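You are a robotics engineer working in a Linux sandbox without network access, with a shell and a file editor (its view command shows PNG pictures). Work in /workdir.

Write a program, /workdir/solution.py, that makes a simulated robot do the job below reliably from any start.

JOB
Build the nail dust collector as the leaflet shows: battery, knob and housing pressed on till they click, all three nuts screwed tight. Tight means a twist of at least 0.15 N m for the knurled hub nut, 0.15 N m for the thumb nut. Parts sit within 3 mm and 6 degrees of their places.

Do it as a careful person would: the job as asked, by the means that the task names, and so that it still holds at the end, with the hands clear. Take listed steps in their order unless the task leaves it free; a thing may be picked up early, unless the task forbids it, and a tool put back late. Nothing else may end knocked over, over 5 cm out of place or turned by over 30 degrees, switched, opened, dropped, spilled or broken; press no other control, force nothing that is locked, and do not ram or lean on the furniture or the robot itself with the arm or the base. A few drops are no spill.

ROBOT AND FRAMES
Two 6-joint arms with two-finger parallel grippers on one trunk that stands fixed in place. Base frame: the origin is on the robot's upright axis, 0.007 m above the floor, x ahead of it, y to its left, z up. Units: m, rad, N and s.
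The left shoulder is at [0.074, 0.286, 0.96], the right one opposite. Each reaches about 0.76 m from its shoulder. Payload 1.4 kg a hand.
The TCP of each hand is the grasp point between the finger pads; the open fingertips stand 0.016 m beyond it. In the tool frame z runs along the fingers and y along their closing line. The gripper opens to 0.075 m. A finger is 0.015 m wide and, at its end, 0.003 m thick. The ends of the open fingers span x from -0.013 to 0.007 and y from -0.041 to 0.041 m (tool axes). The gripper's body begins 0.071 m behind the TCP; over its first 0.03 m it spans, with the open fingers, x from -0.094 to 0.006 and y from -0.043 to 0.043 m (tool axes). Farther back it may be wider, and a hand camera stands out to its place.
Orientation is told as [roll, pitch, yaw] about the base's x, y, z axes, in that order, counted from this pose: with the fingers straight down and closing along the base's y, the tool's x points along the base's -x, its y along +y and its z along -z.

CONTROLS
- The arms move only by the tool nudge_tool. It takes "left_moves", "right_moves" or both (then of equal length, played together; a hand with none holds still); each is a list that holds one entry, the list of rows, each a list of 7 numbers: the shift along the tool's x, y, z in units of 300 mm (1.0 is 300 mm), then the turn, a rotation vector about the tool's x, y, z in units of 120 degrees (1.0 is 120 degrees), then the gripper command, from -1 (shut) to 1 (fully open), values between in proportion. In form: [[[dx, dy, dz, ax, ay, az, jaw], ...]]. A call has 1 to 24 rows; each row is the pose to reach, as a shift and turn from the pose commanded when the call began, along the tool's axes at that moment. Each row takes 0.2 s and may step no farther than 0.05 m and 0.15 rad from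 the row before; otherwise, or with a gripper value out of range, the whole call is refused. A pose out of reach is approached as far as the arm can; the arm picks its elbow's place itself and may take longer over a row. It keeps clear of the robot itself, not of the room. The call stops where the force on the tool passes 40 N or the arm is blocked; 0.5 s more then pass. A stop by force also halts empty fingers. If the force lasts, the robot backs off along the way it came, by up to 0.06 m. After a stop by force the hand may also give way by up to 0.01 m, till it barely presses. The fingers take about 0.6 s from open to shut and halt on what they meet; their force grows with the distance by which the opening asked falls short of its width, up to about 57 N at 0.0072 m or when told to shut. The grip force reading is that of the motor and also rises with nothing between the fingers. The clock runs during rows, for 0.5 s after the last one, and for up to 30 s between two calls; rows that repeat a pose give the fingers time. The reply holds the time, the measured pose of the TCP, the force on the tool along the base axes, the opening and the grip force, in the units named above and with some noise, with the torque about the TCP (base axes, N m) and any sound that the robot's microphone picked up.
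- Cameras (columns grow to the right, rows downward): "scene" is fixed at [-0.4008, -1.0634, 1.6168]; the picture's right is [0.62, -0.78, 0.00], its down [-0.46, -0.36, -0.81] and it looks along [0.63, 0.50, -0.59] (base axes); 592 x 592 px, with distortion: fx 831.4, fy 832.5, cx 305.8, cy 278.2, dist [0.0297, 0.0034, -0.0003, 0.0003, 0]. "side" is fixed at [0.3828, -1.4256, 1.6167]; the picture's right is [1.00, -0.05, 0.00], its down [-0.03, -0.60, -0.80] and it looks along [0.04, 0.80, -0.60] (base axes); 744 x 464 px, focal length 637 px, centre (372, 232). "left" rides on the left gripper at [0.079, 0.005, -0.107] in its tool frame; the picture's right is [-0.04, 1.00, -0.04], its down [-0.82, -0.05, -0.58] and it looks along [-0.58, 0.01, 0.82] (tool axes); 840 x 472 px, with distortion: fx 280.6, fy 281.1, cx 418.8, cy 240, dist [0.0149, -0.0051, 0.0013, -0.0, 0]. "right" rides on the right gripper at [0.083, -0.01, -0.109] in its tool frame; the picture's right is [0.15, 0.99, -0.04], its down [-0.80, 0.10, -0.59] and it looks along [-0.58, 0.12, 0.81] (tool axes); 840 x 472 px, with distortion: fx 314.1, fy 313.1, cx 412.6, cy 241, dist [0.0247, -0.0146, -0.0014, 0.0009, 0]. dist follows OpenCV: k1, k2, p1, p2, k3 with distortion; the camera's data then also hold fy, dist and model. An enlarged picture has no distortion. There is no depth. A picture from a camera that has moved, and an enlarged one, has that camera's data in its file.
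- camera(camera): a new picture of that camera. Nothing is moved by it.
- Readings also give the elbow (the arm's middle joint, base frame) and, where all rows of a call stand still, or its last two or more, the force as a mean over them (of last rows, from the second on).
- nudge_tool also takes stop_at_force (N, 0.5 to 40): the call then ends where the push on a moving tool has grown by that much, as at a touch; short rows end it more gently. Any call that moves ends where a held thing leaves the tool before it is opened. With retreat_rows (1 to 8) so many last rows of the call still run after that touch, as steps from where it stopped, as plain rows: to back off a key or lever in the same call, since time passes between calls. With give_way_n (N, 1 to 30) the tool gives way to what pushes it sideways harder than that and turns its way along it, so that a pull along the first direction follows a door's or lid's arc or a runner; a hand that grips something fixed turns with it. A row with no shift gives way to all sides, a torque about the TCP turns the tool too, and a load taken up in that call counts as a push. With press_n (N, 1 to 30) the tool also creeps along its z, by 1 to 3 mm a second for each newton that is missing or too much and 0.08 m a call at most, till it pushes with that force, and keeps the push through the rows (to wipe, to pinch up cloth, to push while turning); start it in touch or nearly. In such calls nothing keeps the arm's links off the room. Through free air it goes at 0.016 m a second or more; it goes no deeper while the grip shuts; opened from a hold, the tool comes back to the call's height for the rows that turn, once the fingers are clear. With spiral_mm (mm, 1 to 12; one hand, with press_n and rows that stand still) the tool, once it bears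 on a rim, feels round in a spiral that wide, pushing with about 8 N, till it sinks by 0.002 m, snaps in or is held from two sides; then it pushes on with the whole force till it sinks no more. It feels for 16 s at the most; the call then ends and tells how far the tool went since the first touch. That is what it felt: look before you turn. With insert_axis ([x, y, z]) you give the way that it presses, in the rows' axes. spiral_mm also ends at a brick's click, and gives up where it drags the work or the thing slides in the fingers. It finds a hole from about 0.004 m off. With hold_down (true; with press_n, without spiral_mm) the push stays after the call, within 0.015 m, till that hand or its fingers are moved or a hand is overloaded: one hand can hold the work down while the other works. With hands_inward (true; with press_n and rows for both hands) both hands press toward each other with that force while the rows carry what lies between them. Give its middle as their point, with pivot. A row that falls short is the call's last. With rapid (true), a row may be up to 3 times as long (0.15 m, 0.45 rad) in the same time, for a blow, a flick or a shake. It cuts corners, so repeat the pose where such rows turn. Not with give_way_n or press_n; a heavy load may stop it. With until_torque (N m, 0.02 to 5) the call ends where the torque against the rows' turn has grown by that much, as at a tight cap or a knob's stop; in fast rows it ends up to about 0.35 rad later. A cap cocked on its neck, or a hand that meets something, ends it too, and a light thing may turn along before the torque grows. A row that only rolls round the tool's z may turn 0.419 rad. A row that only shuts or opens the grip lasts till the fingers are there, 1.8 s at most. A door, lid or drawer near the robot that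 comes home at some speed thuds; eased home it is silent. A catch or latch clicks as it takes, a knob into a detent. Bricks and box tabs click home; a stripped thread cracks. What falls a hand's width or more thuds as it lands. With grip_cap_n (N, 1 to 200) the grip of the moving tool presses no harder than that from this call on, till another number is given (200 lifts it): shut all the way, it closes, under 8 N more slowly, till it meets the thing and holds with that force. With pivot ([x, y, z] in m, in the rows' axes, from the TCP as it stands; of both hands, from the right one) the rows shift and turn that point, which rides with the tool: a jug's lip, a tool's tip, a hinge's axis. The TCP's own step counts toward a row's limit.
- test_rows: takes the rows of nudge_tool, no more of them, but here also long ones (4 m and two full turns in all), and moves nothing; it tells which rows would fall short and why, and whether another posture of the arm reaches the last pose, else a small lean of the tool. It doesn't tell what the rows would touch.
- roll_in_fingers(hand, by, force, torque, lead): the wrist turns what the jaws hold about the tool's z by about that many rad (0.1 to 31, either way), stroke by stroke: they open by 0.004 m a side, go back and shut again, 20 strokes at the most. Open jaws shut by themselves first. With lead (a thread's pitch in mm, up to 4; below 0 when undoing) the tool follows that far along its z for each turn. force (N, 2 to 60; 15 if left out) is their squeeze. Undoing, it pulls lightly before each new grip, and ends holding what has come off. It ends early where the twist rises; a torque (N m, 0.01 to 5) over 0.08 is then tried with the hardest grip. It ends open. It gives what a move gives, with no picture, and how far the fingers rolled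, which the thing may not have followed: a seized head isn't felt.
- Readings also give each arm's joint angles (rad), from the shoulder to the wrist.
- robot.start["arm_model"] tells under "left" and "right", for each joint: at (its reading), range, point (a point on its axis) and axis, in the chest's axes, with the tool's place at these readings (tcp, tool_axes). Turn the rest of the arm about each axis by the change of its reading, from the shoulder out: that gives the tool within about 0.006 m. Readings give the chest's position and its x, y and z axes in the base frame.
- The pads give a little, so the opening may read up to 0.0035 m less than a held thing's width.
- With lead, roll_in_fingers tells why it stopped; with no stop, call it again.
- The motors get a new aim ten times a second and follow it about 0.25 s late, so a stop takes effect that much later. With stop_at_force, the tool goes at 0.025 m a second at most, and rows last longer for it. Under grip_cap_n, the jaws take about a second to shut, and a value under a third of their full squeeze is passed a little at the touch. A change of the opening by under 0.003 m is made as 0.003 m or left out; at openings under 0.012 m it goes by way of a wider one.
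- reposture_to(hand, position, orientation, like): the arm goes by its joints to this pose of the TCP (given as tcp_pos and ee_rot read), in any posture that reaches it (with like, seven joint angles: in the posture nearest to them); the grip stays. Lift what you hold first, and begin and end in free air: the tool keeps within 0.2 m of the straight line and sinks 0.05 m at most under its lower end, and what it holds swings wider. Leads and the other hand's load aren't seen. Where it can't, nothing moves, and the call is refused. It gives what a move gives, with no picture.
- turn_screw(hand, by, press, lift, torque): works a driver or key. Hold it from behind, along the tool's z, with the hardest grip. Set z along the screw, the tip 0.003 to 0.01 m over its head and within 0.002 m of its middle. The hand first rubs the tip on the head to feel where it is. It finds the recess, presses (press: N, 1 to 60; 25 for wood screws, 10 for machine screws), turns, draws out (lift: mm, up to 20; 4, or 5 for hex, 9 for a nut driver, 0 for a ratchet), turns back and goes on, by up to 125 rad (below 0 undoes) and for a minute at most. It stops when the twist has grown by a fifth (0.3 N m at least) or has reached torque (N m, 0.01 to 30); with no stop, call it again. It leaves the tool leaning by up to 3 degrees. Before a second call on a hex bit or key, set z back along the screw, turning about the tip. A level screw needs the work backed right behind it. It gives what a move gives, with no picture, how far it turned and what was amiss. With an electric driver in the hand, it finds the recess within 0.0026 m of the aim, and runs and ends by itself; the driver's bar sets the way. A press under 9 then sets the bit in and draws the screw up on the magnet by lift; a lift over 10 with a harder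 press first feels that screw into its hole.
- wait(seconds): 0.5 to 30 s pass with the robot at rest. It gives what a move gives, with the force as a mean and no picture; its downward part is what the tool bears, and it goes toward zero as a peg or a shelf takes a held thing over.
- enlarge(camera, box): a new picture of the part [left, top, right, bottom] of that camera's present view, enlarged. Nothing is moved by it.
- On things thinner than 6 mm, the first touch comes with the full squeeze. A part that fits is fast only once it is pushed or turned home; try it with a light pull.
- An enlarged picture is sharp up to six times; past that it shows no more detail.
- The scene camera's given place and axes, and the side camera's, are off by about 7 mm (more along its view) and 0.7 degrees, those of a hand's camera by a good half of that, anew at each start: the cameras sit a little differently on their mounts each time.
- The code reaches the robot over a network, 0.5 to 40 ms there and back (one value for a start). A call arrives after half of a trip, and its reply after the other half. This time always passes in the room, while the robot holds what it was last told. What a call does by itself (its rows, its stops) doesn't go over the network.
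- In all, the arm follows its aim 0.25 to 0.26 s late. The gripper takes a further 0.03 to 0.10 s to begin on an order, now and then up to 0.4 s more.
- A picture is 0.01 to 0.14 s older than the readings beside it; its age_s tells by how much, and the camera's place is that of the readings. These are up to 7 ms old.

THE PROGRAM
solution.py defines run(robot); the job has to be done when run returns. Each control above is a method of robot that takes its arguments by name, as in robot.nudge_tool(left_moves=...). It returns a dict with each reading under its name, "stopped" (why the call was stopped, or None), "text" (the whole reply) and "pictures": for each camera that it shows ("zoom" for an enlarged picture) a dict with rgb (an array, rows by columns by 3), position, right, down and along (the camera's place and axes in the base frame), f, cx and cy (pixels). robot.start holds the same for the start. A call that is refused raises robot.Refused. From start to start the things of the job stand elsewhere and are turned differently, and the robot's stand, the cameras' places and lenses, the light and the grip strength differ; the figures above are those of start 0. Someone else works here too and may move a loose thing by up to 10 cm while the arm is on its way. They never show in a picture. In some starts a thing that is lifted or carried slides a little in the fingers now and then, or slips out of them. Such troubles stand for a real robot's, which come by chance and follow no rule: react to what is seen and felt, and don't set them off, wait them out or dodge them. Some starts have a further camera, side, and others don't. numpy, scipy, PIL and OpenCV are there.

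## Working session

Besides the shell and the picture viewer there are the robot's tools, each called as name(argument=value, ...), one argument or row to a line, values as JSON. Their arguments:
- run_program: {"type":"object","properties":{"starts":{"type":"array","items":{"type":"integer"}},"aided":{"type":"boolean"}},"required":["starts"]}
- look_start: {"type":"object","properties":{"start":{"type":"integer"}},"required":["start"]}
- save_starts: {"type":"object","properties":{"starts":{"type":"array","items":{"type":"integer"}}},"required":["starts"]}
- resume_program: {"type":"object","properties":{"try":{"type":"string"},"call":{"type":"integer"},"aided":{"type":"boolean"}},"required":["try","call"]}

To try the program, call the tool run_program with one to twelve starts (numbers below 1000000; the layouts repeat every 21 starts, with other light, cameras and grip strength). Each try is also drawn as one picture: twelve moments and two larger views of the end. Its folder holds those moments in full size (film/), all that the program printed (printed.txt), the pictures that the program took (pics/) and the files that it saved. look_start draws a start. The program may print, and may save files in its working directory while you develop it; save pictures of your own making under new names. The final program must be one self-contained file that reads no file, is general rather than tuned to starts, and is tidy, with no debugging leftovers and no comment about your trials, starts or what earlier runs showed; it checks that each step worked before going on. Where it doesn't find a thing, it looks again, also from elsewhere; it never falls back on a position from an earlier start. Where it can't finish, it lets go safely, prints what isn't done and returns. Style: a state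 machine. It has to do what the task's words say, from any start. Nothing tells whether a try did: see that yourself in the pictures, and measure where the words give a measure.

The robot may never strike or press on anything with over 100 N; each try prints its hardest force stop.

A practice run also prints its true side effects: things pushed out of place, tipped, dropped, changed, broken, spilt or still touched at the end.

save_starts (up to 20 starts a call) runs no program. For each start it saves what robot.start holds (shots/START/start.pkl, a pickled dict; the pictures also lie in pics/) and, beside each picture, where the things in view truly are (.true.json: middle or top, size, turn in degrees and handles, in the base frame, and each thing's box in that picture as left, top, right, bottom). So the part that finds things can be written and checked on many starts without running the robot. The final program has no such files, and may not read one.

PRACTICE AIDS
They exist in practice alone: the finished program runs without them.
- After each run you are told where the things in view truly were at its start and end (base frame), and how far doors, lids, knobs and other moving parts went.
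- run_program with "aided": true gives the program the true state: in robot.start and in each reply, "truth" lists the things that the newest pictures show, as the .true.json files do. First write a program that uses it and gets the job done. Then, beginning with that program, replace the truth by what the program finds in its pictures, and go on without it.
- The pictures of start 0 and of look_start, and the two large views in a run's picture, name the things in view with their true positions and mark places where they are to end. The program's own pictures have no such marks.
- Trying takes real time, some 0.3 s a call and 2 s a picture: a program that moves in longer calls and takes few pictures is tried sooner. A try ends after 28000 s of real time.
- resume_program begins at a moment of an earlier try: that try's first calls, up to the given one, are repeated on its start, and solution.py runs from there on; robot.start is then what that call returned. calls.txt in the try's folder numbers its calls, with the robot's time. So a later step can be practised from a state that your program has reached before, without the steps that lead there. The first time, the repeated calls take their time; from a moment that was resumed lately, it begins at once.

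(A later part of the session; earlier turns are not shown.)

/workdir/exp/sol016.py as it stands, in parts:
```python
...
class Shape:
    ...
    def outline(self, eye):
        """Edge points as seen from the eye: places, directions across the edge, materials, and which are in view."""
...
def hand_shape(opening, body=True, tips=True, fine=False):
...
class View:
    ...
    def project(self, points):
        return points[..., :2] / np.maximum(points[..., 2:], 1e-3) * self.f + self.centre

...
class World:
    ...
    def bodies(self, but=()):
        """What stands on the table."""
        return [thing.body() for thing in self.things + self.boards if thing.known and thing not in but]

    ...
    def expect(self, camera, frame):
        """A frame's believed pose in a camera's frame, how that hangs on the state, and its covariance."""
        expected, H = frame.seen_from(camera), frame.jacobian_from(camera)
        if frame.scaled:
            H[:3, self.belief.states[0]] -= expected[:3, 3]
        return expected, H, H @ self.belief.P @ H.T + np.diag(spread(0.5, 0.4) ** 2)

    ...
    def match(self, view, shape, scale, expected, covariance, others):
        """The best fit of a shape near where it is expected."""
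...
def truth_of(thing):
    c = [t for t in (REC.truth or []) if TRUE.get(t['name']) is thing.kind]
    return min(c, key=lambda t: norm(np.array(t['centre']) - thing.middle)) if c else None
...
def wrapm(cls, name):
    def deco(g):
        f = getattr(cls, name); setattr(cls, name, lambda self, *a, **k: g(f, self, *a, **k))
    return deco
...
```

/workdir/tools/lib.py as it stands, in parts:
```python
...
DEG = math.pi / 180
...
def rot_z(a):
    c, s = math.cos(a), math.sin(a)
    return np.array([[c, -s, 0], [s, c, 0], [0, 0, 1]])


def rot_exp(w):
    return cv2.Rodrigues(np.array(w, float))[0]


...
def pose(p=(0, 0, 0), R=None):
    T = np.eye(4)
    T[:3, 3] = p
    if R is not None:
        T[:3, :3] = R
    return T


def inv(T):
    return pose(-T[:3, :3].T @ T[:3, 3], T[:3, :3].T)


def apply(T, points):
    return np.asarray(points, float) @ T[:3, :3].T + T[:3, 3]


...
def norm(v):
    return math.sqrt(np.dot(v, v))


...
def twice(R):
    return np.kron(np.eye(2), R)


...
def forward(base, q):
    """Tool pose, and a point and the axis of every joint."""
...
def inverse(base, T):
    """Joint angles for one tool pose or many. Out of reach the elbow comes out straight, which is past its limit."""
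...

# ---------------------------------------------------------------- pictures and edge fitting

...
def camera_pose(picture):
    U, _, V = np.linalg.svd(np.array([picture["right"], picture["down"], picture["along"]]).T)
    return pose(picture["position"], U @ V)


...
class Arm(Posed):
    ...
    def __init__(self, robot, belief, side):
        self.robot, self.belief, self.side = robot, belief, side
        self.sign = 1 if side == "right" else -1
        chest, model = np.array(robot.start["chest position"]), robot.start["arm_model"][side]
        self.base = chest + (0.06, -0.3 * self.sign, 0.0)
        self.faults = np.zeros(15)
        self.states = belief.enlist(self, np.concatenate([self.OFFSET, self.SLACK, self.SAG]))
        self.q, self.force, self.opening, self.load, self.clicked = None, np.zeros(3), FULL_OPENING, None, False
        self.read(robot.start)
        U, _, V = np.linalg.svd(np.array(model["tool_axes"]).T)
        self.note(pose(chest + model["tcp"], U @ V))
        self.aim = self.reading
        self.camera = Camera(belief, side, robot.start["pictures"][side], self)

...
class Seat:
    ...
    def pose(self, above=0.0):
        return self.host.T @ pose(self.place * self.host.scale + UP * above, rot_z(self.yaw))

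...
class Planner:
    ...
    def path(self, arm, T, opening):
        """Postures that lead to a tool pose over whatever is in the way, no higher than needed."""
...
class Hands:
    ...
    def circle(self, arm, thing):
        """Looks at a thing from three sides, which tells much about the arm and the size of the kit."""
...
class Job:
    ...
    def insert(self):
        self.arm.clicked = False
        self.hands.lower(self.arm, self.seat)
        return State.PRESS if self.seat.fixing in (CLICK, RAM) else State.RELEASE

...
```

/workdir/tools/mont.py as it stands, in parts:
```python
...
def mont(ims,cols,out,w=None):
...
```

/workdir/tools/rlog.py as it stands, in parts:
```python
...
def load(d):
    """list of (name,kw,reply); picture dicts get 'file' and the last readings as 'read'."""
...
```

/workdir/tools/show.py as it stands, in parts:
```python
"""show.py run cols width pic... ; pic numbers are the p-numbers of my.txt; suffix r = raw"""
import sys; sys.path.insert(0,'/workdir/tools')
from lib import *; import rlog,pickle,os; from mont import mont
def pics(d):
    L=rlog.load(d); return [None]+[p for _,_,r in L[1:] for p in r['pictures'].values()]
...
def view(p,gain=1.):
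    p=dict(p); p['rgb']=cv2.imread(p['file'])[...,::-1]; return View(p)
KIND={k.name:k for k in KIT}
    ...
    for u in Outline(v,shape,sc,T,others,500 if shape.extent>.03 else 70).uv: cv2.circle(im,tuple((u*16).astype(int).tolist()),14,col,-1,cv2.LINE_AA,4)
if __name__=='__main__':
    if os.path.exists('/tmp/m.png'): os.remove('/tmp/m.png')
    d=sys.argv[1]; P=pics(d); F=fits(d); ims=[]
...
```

```bash
cd /workdir && ./lg 016_128 986 1150 ' fit|STATE|NO|heard' | cut -c1-100 | sed 's/ lag.*F/ F/'; python - <<'E'
import sys; sys.path.insert(0,'tools')
import rlog
L=rlog.load('016_start128')
for i in (939,946,953,954,955,956,957,958,1039,1042,1150):
    for t in L[i][2].get('truth') or []:
        if t['name'] in ('knurled hub nut','impeller') or i==1150: print(i,t['name'],t['foot_top_z'],t['yaw'],t['tilt'])
print(t)
E
```

```text
987 p428  STATE carry housing housing right cost 0.0 seat r 0.51 tilt 7 w 7 
988 p428  STATE insert housing 
989 p429  fit [4.5 -4.3 28.5 -11.2 -2.6 -8.1] F [0. 1. -0.2] 
991 p430  fit [-0.5 -0.7 9.3 -0.2 1.6 -1.5] F [0.1 -0.8 -1.2] 
993 p431  fit [-0.8 0.5 9.3 -2.7 3.8 -2.2] F [-1.5 -0.3 -0.2] 
995 p432  fit [-0.4 0.7 9.1 -4.1 7.1 -4.] F [-0.6 -0.9 -1.1] 
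997 p433  fit [-1.7 1.5 9.5 2.4 8.1 4.8] F [1.7 0.5 -1.7] 
999 p434  fit [-0. 1.6 9.4 2.7 -1.6 6.5] F [-1.4 -0.5 -1.6] 
1001 p435  fit [0.4 1.5 10.4 3.7 -2. 0.7] F [1.5 0.8 -0.9] 
1003 p436  fit [1.7 0.3 12. 0.8 -0.9 -1.4] F [-0.1 -0.1 -0.9] 
1005 p437  fit [-1. -0. 9.6 -0.7 5.9 -3.1] F [0.3 -0.3 -1.5] 
1007 p438  fit [0.3 0.2 10.2 -0.7 4.1 -3.4] F [-1.4 0.3 -1.] 
1009 p439  fit [0.5 -0.6 9.9 8.8 -2.8 -2.4] F [3.6 0.1 4.2] 
1011 p440  fit [0.7 -0.6 9.8 15.1 -6.6 -1.4] F [0.2 -1.4 4.] 
1013 p441  fit [0.7 0.1 9.6 12.2 -3.9 5.4] F [-0.3 -2.2 7.5] 
1015 p442  fit [0. 1. 11.9 13.5 1.7 11.6] F [-2.1 0.3 -1.1] 
1017 p443  fit [-0.8 -0.3 9.9 2.1 5.4 12.] F [-1.8 -1.1 -1.6] 
1019 p444  fit [-1.4 -0.2 9.4 1.2 8.7 3.9] F [1.4 -0.6 -1.3] 
1021 p445  fit [-1.2 -0.2 8.7 -0.2 7.2 -3.2] F [2.6 0.8 -0.9] 
1023 p446  fit [-1.1 0.6 8.8 -2.4 6.2 -2.5] F [-0.1 -0.2 -2.] 
1025 p447  fit [-0.3 0.7 10.1 -0.4 1.2 -1.3] F [-1. -0.1 -1.8] 
1027 p448  fit [-0.3 0.8 10. -1.3 2.3 -1.2] F [-1.5 0.2 -1.4] 
1029 p449  fit [-0.4 0.7 10.2 -1.1 3.1 -0.3] F [0.5 0.4 -2.9] 
1031 p450  fit [0.9 -0.3 8. 3.3 -8.5 -3.8] F [-0.5 -0.4 -1.1] 
1033 p451  fit [1.1 -0.1 6.5 4.2 -9.9 -5.2] F [-1.7 0.2 -1.5] 
1035 p452  fit [1.1 -0. 2.9 4.2 -0.5 -5.6] F [-1. 0.1 -1.6] 
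1037 p453  fit [0.9 0.1 2.4 7.3 -4.9 0.8] F [0.8 -0.4 7.2] 
1037 p453  STATE release housing 
1042 p454  fit [-0.6 1.1 2. -10.1 7.9 14.] F [-0.8 -0.6 -0.4] 
1042 p454  STATE choose grille scale 0.951 cpu 92 real 1928 
1042 p454  STATE approach grille grille right cost 1.3 seat r 0.51 tilt 13 w 11 
1046 p456  STATE grasp grille 
1052 p458  STATE carry grille grille right cost 0.1 seat r 0.52 tilt 8 w 56 
1054 p458  STATE insert grille 
1055 p459  fit [-8.9 -5.9 34.7 -9.1 0.1 -5.1] F [-1.8 -0.6 -0.3] 
1057 p460  fit [0.7 -2. 28.4 0.9 -1.5 -1.8] F [-3.2 -1. 0.] 
1059 p461  fit [-1.9 -2.4 18.5 -2. 5.1 -1.4] F [1. 1. 0.6] 
1061 p462  fit [1.2 1.8 20.7 -0.5 -1.1 3.2] F [-1. -0.7 -1.7] 
1063 p463  fit [-0.7 1.2 17.8 -0. 4.9 2.8] F [2.9 0.2 0.1] 
1065 p464  fit [1.7 1.7 11.6 1.9 -3.1 3.4] F [0. -0.2 0.7] 
1067 p465  fit [-1.2 0.9 1.9 0.8 3.7 3.8] F [0. -0.2 -0.7] 
1069 p466  fit [-0.2 1.1 1. 1.3 0.8 3.4] F [1. 0.5 0.2] 
1069 p466  STATE press grille 
1071 p467  fit [-0.3 1. -0.3 1.5 0.6 2.8] F [2.5 -0.1 4.3] 
1073 p468  fit [-0.2 1.1 -0.7 1.1 0.7 3.1] F [1.3 0.6 6.3] 
1075 p469  fit [-0.3 0.9 -0.7 1.4 -1.2 3.1] F [2.4 0.3 11.6] 
1077 p470  fit [-0.3 1. -1. 1.9 -3.3 3.] F [1.2 -0.8 10.8] 
1078 p470  CALL nudge_tool | None {'heard': 'snap'} 
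1079 p471  fit [0.2 0.9 -1.7 0.7 -2.8 2.6] F [0.7 0.4 14.2] 
1081 p471  STATE choose filter scale 0.952 cpu 95 real 2008 
1081 p471  STATE carry filter grille right cost 4.1 [445. 30.] r 0.44 tilt 7 w 56 
1082 p471  STATE set_down filter 
1093 p473  STATE choose filter scale 0.952 cpu 96 real 2029 
1093 p473  STATE approach filter filter right cost 0.1 seat r 0.43 tilt 7 w 3 
1097 p475  STATE grasp filter 
1103 p477  STATE carry filter filter right cost 0.0 seat r 0.43 tilt 7 w 2 
1104 p477  STATE insert filter 
1105 p478  fit [-3.9 -0.6 31.3 2.1 -0.2 9.] F [-0.9 -0.2 -0.3] 
1107 p479  fit [0.3 0.1 11.9 2.3 2.3 4.6] F [0.1 0.1 -0.1] 
1109 p480  fit [0.3 -0.6 7.6 -2.8 -1.3 -1.1] F [0.4 -0.4 0.5] 
1111 p481  fit [0.6 -0.6 4.6 -4.4 -1.2 -2.4] F [-0.2 0. -0.3] 
1113 p482  fit [0.2 -0.5 0.8 -0.1 0.6 -1.2] F [-0.4 -0.4 1.5] 
1113 p482  STATE release filter 
1117 p483  fit [-0.8 -0.4 1.6 9.5 -0.6 0.1] F [0. 0. -1.] 
1117 p483  STATE choose grille scale 0.951 cpu 97 real 2065 
1117 p483  STATE approach grille grille right cost 0.5 seat r 0.51 tilt 14 w 11 
1121 p485  STATE grasp grille 
1127 p487  STATE carry grille grille right cost 0.2 seat r 0.50 tilt 14 w 10 
1128 p487  STATE insert grille 
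1129 p488  fit [3.3 -0. 34.4 -0.5 8.1 1.] F [0.6 0.6 -1.2] 
1131 p489  fit [0.3 -0.6 21.2 0.5 -0.2 -4.9] F [1.9 0.2 -0.1] 
1133 p490  fit [-0.1 -0.6 20.2 0.6 1. -5.7] F [1.1 -0.1 -0.6] 
1135 p491  fit [0.7 -0.3 20.1 -1.6 -2.1 0.7] F [0.4 0.4 -0.7] 
1137 p492  fit [-0.2 0.1 19. -1.1 -0.4 2.7] F [1.8 -0.4 -0.5] 
1139 p493  fit [-0.3 -0.8 16.2 -1.9 -1.1 0.9] F [0.7 0.4 0.4] 
1141 p494  fit [0.5 0.8 13.4 4. -3.6 -1.9] F [-2.2 -0.2 0.2] 
1143 p495  fit [0.6 0.8 6.4 2.7 -6.3 -1.3] F [-0.1 -0.8 -0.3] 
1145 p496  fit [-0.1 0.5 0.7 1.7 -8.3 -0.9] F [2.8 0. 3.8] 
1145 p496  STATE release grille 
1149 p497  sight r housing NO 0.69 sh 0.06 su 1 [0. 0. 0. 0. 0. 0.] err [-8.4 -9.5 -1.5] tilt 0/0 
1150 p498  sight r housing NO 0.78 sh 0.05 su 2 [0. 0. 0. 0. 0. 0.] err [-8.5 -9.3 -1.5] tilt 0/0 
1150 p498  STATE recover grille 
939 impeller [0.782, 0.799] 80.0 0
939 knurled hub nut [0.8, 0.811] 18.0 0
946 impeller [0.782, 0.799] 80.0 0
946 knurled hub nut [0.799, 0.811] -119.0 0
953 impeller [0.782, 0.799] 81.0 0
953 knurled hub nut [0.799, 0.811] -123.0 0
954 impeller [0.782, 0.799] 81.0 0
954 knurled hub nut [0.799, 0.811] -123.0 0
955 impeller [0.782, 0.799] 81.0 0
955 knurled hub nut [0.799, 0.811] -123.0 0
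956 impeller [0.782, 0.799] 81.0 0
956 knurled hub nut [0.799, 0.811] -123.0 0
957 impeller [0.782, 0.799] 81.0 0
957 knurled hub nut [0.799, 0.811] -123.0 0
958 impeller [0.782, 0.799] 81.0 0
958 knurled hub nut [0.799, 0.811] -123.0 0
1039 impeller [0.782, 0.799] 81.0 0
1039 knurled hub nut [0.799, 0.811] -123.0 0
1042 impeller [0.782, 0.799] 81.0 0
1042 knurled hub nut [0.799, 0.811] -123.0 0
1150 collector chassis [0.743, 0.785] -99.0 0
1150 fan damper [0.755, 0.765] 83.0 180
1150 fan damper [0.755, 0.765] -178.0 0
1150 fan damper [0.755, 0.765] 74.0 0
1150 fan damper [0.755, 0.765] 110.0 0
1150 fan motor [0.765, 0.81] 172.0 0
1150 impeller [0.782, 0.799] 81.0 0
1150 pleated filter [0.815, 0.839] 82.0 0
1150 top grille [0.825, 0.842] -98.0 0
1150 battery pack [0.76, 0.802] -99.0 0
1150 speed knob [0.776, 0.791] 78.0 0
1150 knurled hub nut [0.799, 0.811] -123.0 0
1150 fan housing [0.755, 0.84] -98.0 0
1150 thumb nut [0.743, 0.756] 51.0 0
1150 thumb nut [0.743, 0.756] -85.0 0
1150 fan board [0.743, 0.751] -101.0 0
{'name': 'fan board', 'centre': [0.52, 0.069, 0.747], 'size': [0.311, 0.311, 0.008], 'yaw': -101.0, 'tilt': 0, 'foot_top_z': [0.743, 0.751]}
```

```bash
cd /workdir && export OMP_NUM_THREADS=1; cat > tools/lag.py <<'E'
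import sys; sys.path.insert(0,'/workdir/tools')
from lib import *; import rlog
def data(d):
    L=rlog.load(d); s=L[0][2]; base=np.array(s['chest position'])+(.06,-.3,0); m=s['arm_model']['right']
    U,_,V=np.linalg.svd(np.array(m['tool_axes']).T); aim=pose(np.array(s['chest position'])+m['tcp'],U@V); given=inv(aim)@camera_pose(s['pictures']['right']); out=[]; prev=None; n=0
    for i,(name,kw,r) in enumerate(L[1:],1):
        if name=='nudge_tool' and 'right_moves' in kw:
            if r['stopped']: break
            row=np.array(kw['right_moves'][0][-1]); aim=aim@pose(row[:3]*.3,rot_exp(row[3:6]*120*DEG)); F=r['right_contact_force']; n+=1; rows=len(kw['right_moves'][0])
        if name=='enlarge' and kw['camera']=='right' and n:
            T=camera_pose(r['pictures']['zoom'])@inv(given); cur=(inverse(base,aim),inverse(base,T))
            if prev and n==1 and F[2]<3: out.append((cur[0]-prev[0],cur[1]-prev[1],cur[0]-cur[1],prev[0]-prev[1],cur[1]))
            prev=cur; n=0
    return out
if __name__=='__main__':
    import matplotlib; matplotlib.use('Agg'); import matplotlib.pyplot as plt
    fig,ax=plt.subplots(2,3,figsize=(15,8))
    for d in sys.argv[1:]:
        D=np.array(data(d))*1e3; print(d,len(D))
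        for j in range(6):
            a=ax.flat[j]; a.plot(np.clip(D[:,0,j]+D[:,3,j],-29,29),D[:,2,j],'.',ms=4); a.set_xlim(-30,30); a.set_ylim(-12,12); a.grid(True); a.set_title(f'j{j}: lag after vs error before (mrad)')
    plt.tight_layout(); plt.savefig('/tmp/m.png',dpi=80)
E
rm -f /tmp/m.png; python tools/lag.py 016_start128 016_start130 016_start132 016_start139 2>&1 | tail -5
```

```text
Traceback (most recent call last):
  File "/workdir/tools/lag.py", line 16, in <module>
    import matplotlib; matplotlib.use('Agg'); import matplotlib.pyplot as plt
    ^^^^^^^^^^^^^^^^^
ModuleNotFoundError: No module named 'matplotlib'
```

View /tmp/m.png

```text
The path /tmp/m.png does not exist. Please provide a valid path.
```

```bash
cd /workdir && export OMP_NUM_THREADS=1; cat > tools/plot.py <<'E'
import cv2,numpy as np
COL=[(0,0,255),(0,160,0),(255,0,0),(0,140,200),(200,0,200),(90,90,90)]
def scatter(sets,xl,yl,title='',w=520,h=340,gx=None,gy=None):
    im=np.full((h,w,3),255,np.uint8); X=lambda x:int((x-xl[0])/(xl[1]-xl[0])*w); Y=lambda y:int(h-(y-yl[0])/(yl[1]-yl[0])*h)
    for x in np.linspace(*xl,gx or 7): cv2.line(im,(X(x),0),(X(x),h),(210,)*3); cv2.putText(im,'%g'%x,(X(x)+2,h-4),0,.4,(0,0,0))
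    for y in np.linspace(*yl,gy or 7): cv2.line(im,(0,Y(y)),(w,Y(y)),(210,)*3); cv2.putText(im,'%g'%y,(2,Y(y)+12),0,.4,(0,0,0))
    for k,(xs,ys) in enumerate(sets):
        for x,y in zip(xs,ys): cv2.circle(im,(X(np.clip(x,*xl)),Y(np.clip(y,*yl))),2,COL[k%6],-1)
    cv2.putText(im,title,(40,16),0,.55,(0,0,0)); return im
E
python - <<'E'
import sys; sys.path.insert(0,'tools')
from lag import *; from plot import scatter; from mont import mont
Ds=[np.array(data(f'016_start{s}'))*1e3 for s in (128,130,132,139)]
mont([scatter([(D[:,0,j]+D[:,3,j],D[:,2,j]) for D in Ds],(-30,30),(-12,12),f'j{j} lag after vs error before') for j in range(6)],3,'/tmp/m.png')
E
```

```text
(no output)
```

View /tmp/m.png

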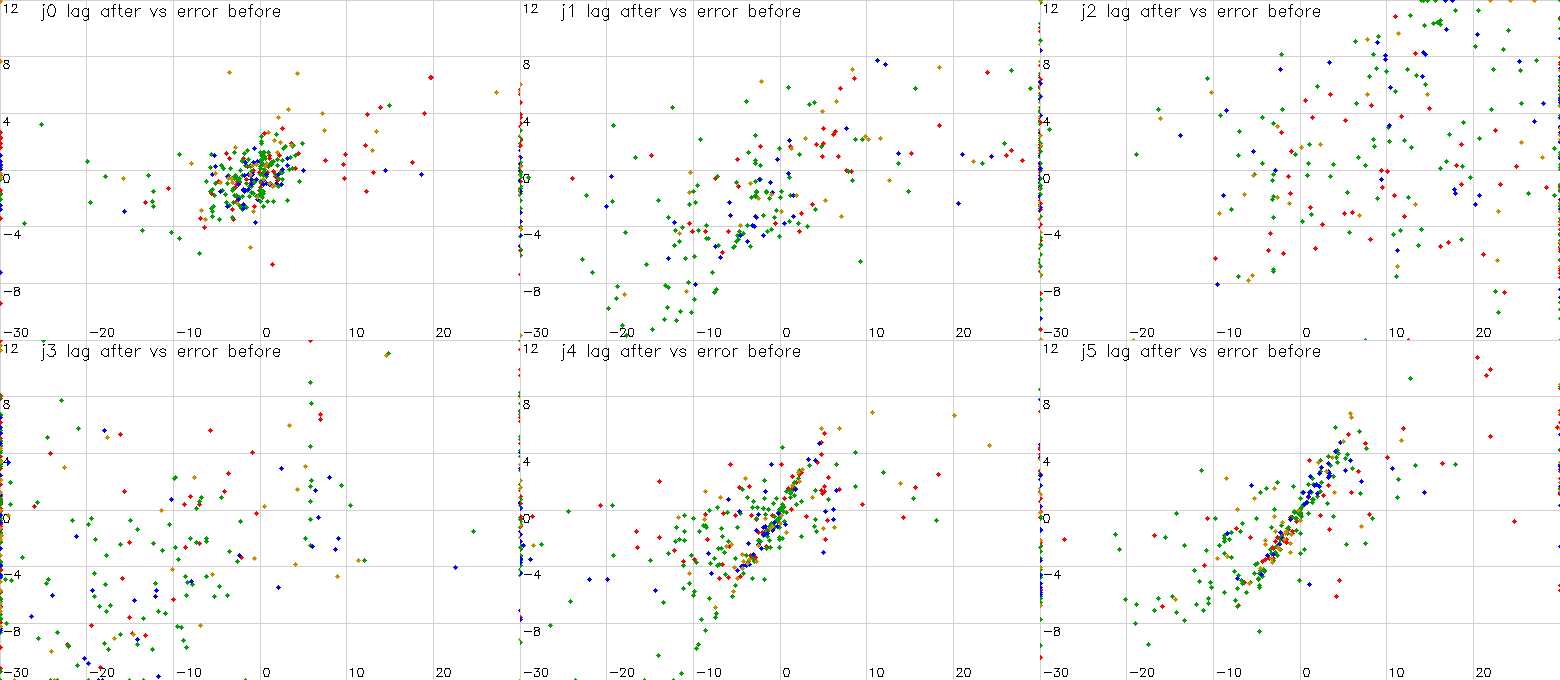

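```bash
cd /workdir && export OMP_NUM_THREADS=1; python - <<'E'
import sys; sys.path.insert(0,'tools')
from lag import *
np.set_printoptions(precision=2,suppress=True,linewidth=200)
D=np.vstack([np.array(data(f'016_start{s}')) for s in (128,130,132,139)]+[np.array(data(f'015_start{s}')) for s in (128,130,132,139)])
base=np.zeros(3); R=[]
for da,dq,lag,old,q in D:
    T,p,ax=forward(base,q); tip=apply(T,(0,0,.02)); J=twice(rot_z(-q[0]))@np.vstack([np.cross(ax,tip-p).T,ax.T])
    R.append([J@da,J@lag,J@old])
R=np.array(R)*1e3; ok=(np.abs(R[:,1,:3]).max(1)<3)&(np.abs(R[:,2,:3]).max(1)<3)
for name,sel in (('small',np.linalg.norm(R[:,0,:3],axis=1)<2),('mid',(np.linalg.norm(R[:,0,:3],axis=1)>2)&(np.linalg.norm(R[:,0,:3],axis=1)<9)),('big',np.linalg.norm(R[:,0,:3],axis=1)>9)):
    S=R[ok&sel]; print(name,len(S),'mean',S[:,1].mean(0),'sd',S[:,1].std(0),'sd change',(S[:,1]-S[:,2]).std(0))
    for k in range(6):
        A=np.c_[S[:,2,k],np.clip(S[:,0,k],-2,2),np.clip(S[:,0,2],-2,2),np.ones(len(S))]; c=np.linalg.lstsq(A,S[:,1,k],rcond=None)[0]; print('   ',k,c,'res %.2f'%(S[:,1,k]-A@c).std())
Q=D[ok]*1e3
for j in range(6):
    best=min(((Q[:,2,j]-np.c_[np.tanh((Q[:,0,j]+Q[:,3,j])/s),np.ones(len(Q))]@np.linalg.lstsq(np.c_[np.tanh((Q[:,0,j]+Q[:,3,j])/s),np.ones(len(Q))],Q[:,2,j],rcond=None)[0]).std(),s) for s in (1,2,4,8,16)); print(j,'sd %.2f'%Q[:,2,j].std(),best)
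E
```

```text
small 105 mean [ 0.44  0.04  0.83  1.24 -3.48  1.12] sd [0.63 0.52 0.91 2.51 3.32 2.98] sd change [0.64 0.5  0.82 2.26 3.15 2.4 ]
    0 [ 0.49  0.02 -0.12  0.25] res 0.55
    1 [ 0.51  0.16 -0.09 -0.  ] res 0.41
    2 [0.53 0.07 0.07 0.48] res 0.69
    3 [ 0.53  0.4  -0.23  0.37] res 1.87
    4 [ 0.32  1.12  0.61 -1.32] res 2.29
    5 [ 0.5   0.78 -0.26  0.16] res 1.96
mid 79 mean [ 0.4  -0.17 -0.4   1.13 -2.08  1.07] sd [0.63 0.76 1.02 3.03 3.03 2.41] sd change [0.56 0.54 0.93 2.23 3.42 2.2 ]
    0 [ 0.54  0.19 -0.1   0.03] res 0.48
    1 [ 0.72  0.17 -0.06 -0.13] res 0.48
    2 [0.37 0.22 0.22 0.27] res 0.69
    3 [ 0.65  0.68 -0.04 -0.02] res 2.00
    4 [ 0.18  0.84  0.07 -1.09] res 2.54
    5 [0.53 1.31 0.06 0.6 ] res 1.64
big 186 mean [-0.03 -0.12 -0.13  0.32  0.73 -0.14] sd [0.93 0.98 1.   2.84 2.91 3.43] sd change [1.16 1.1  1.25 3.38 4.31 4.13]
    0 [ 0.21  0.02 -0.06 -0.06] res 0.90
    1 [ 0.35  0.07 -0.02 -0.09] res 0.91
    2 [ 0.14  0.11  0.11 -0.02] res 0.87
    3 [ 0.3   0.54 -0.04  0.06] res 2.50
    4 [-0.08  0.62  0.03  0.82] res 2.64
    5 [ 0.19  0.86  0.17 -0.1 ] res 2.91
0 sd 2.23 (np.float64(2.0464369178275286), 4)
1 sd 4.41 (np.float64(3.6417459419524336), 4)
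2 sd 6.40 (np.float64(6.101064816169615), 4)
3 sd 5.96 (np.float64(5.387691713866763), 4)
4 sd 3.03 (np.float64(2.183255756758524), 4)
5 sd 3.67 (np.float64(2.5083588806380863), 4)
```

```bash
cd /workdir && export OMP_NUM_THREADS=1; cat > tools/replay.py <<'E'
"""replay.py solution_file run_dir last_call: dumps every sight's inputs to /tmp/sights/run.pkl"""
import sys,os,pickle,cv2,importlib.util; sys.path.insert(0,'/workdir/tools'); import rlog
def run(sol,d,last,hook=None):
    spec=importlib.util.spec_from_file_location('sol',sol); S=importlib.util.module_from_spec(spec); spec.loader.exec_module(S)
    L=rlog.load(d)
    def full(r):
        r=dict(r); r['pictures']={k:dict(p,rgb=cv2.imread(p['file'])[...,::-1]) for k,p in r['pictures'].items()}
        for p in r['pictures'].values(): p.pop('read')
        return r
    class R:
        start=full(L[0][2]); Refused=RuntimeError; i=0
        def __getattr__(s,name):
            def f(**kw):
                R.i+=1
                if R.i>min(last,len(L)-1) or L[R.i][0]!=name: print('stop at',R.i); raise S.Quit
                return full(L[R.i][2])
            return f
    os.makedirs('/tmp/rp/'+d,exist_ok=True); os.chdir('/tmp/rp/'+d)
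    if hook: hook(S)
    S.run(R()); return S
if __name__=='__main__':
    out=[]
    def hook(S):
        @S.wrapm(S.World,'sight')
        def _(f,self,camera,view,thing):
            e,_,c=self.expect(camera,thing); names={id(t.shape):t.name for t in self.things}; back=S.inv(camera.T)
            others=[(names[id(s)],sc,back@T) for s,sc,T in self.bodies([thing]) if id(s) in names]+[((round(a.width*1e3),a.camera is not camera),1.,back@a.T) for a in self.arms]
            ok=f(self,camera,view,thing)
            if thing.fit: out.append(dict(p=S.REC.pics,name=thing.name,scale=thing.scale,e=e,c=c,others=others,held=thing.parent is camera.parent,ok=ok,score=thing.fit.score,truth=S.truth_of(thing),cam=camera.T))
            return ok
    run(os.path.abspath(sys.argv[1]),sys.argv[2],int(sys.argv[3]),hook); os.makedirs('/tmp/sights',exist_ok=True); pickle.dump(out,open(f'/tmp/sights/{sys.argv[2]}.pkl','wb'))
E
(python tools/replay.py exp/sol016.py 016_start130 330 & python tools/replay.py exp/sol016.py 016_start128 1150; wait); diff <(head -300 /tmp/rp/016_start130/my.txt | grep -v cpu) <(head -300 runs/016_start130/my.txt| grep -v cpu) | head -5
cat > tools/vs.py <<'E'
"""vs.py run cols width pic:name ...: re-fits dumped sights with the present code and draws the matched points"""
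import sys,os,pickle; sys.path.insert(0,'/workdir/tools')
from show import *
def load(d): return pickle.load(open(f'/tmp/sights/{d}.pkl','rb'))
def others(s): return [(KIND[k].shape if isinstance(k,str) else hand_shape(*k),sc,T) for k,sc,T in s['others']]
def draw(P,s,fit,crop=True,z=2):
    im=cv2.imread(P[s['p']]['file']); im=cv2.resize((255*(im/255.)**.6).astype(np.uint8),None,fx=z,fy=z); v=view(P[s['p']]); uv=(v.project(apply(fit.T,fit.outline.points))+.5)*z-.5
    for u,m in zip(uv,fit.matched): cv2.circle(im,tuple((u*16).astype(int).tolist()),24,(0,int(255*m),int(255*(1-m))),-1,cv2.LINE_AA,4)
    if crop:
        c=(uv.min(0)+uv.max(0))/2; h=int(np.ptp(uv,axis=0).max()+80); im=cv2.getRectSubPix(im,(h,h),tuple(c.tolist()))
    cv2.putText(im,'%d %.2f'%(s['p'],fit.score),(5,25),0,.8,(255,255,0),2); return im
if __name__=='__main__':
    if os.path.exists('/tmp/m.png'): os.remove('/tmp/m.png')
    d=sys.argv[1]; P=pics(d); S=load(d); ims=[]
    for a in sys.argv[4:]:
        if '_' in a: d=a; P=pics(d); S=load(d); continue
        n,name=a.split(':'); s=[s for s in S if s['p']==int(n) and s['name'].startswith(name)][-1]
        ims.append(draw(P,s,World.match(None,view(P[s['p']]),KIND[s['name']].shape,s['scale'],s['e'],s['c'],others(s))))
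    mont(ims,int(sys.argv[2]),'/tmp/m.png',int(sys.argv[3]))
E
python tools/vs.py 016_start130 4 470 74:ba 75:ba 76:ba 78:ba 016_start128 428:ho 396:hub 360:imp 99:da
```

```text
INSERT: the battery could not be lined up
INSERT: the battery could not be lined up
INSERT: the battery could not be lined up
stop at 331
quit
RELEASE: the damper does not sit in its place
INSERT: the damper is not where it was expected
INSERT: the damper is not where it was expected
INSERT: the damper is not where it was expected
INSERT: the damper is not where it was expected
INSERT: the damper is not where it was expected
INSERT: the damper is not where it was expected
RELEASE: the damper does not sit in its place
INSERT: the damper is not where it was expected
INSERT: the right arm was stopped: stopped in row 4 (right hand): the held thing left the tool; the commanded pose is now the measured one
INSERT: the damper is not where it was expected
INSERT: the damper is not where it was expected
INSERT: the damper is not where it was expected
INSERT: the impeller did not go into its seat
RELEASE: the chassis is not where it was expected
stop at 1151
quit
```

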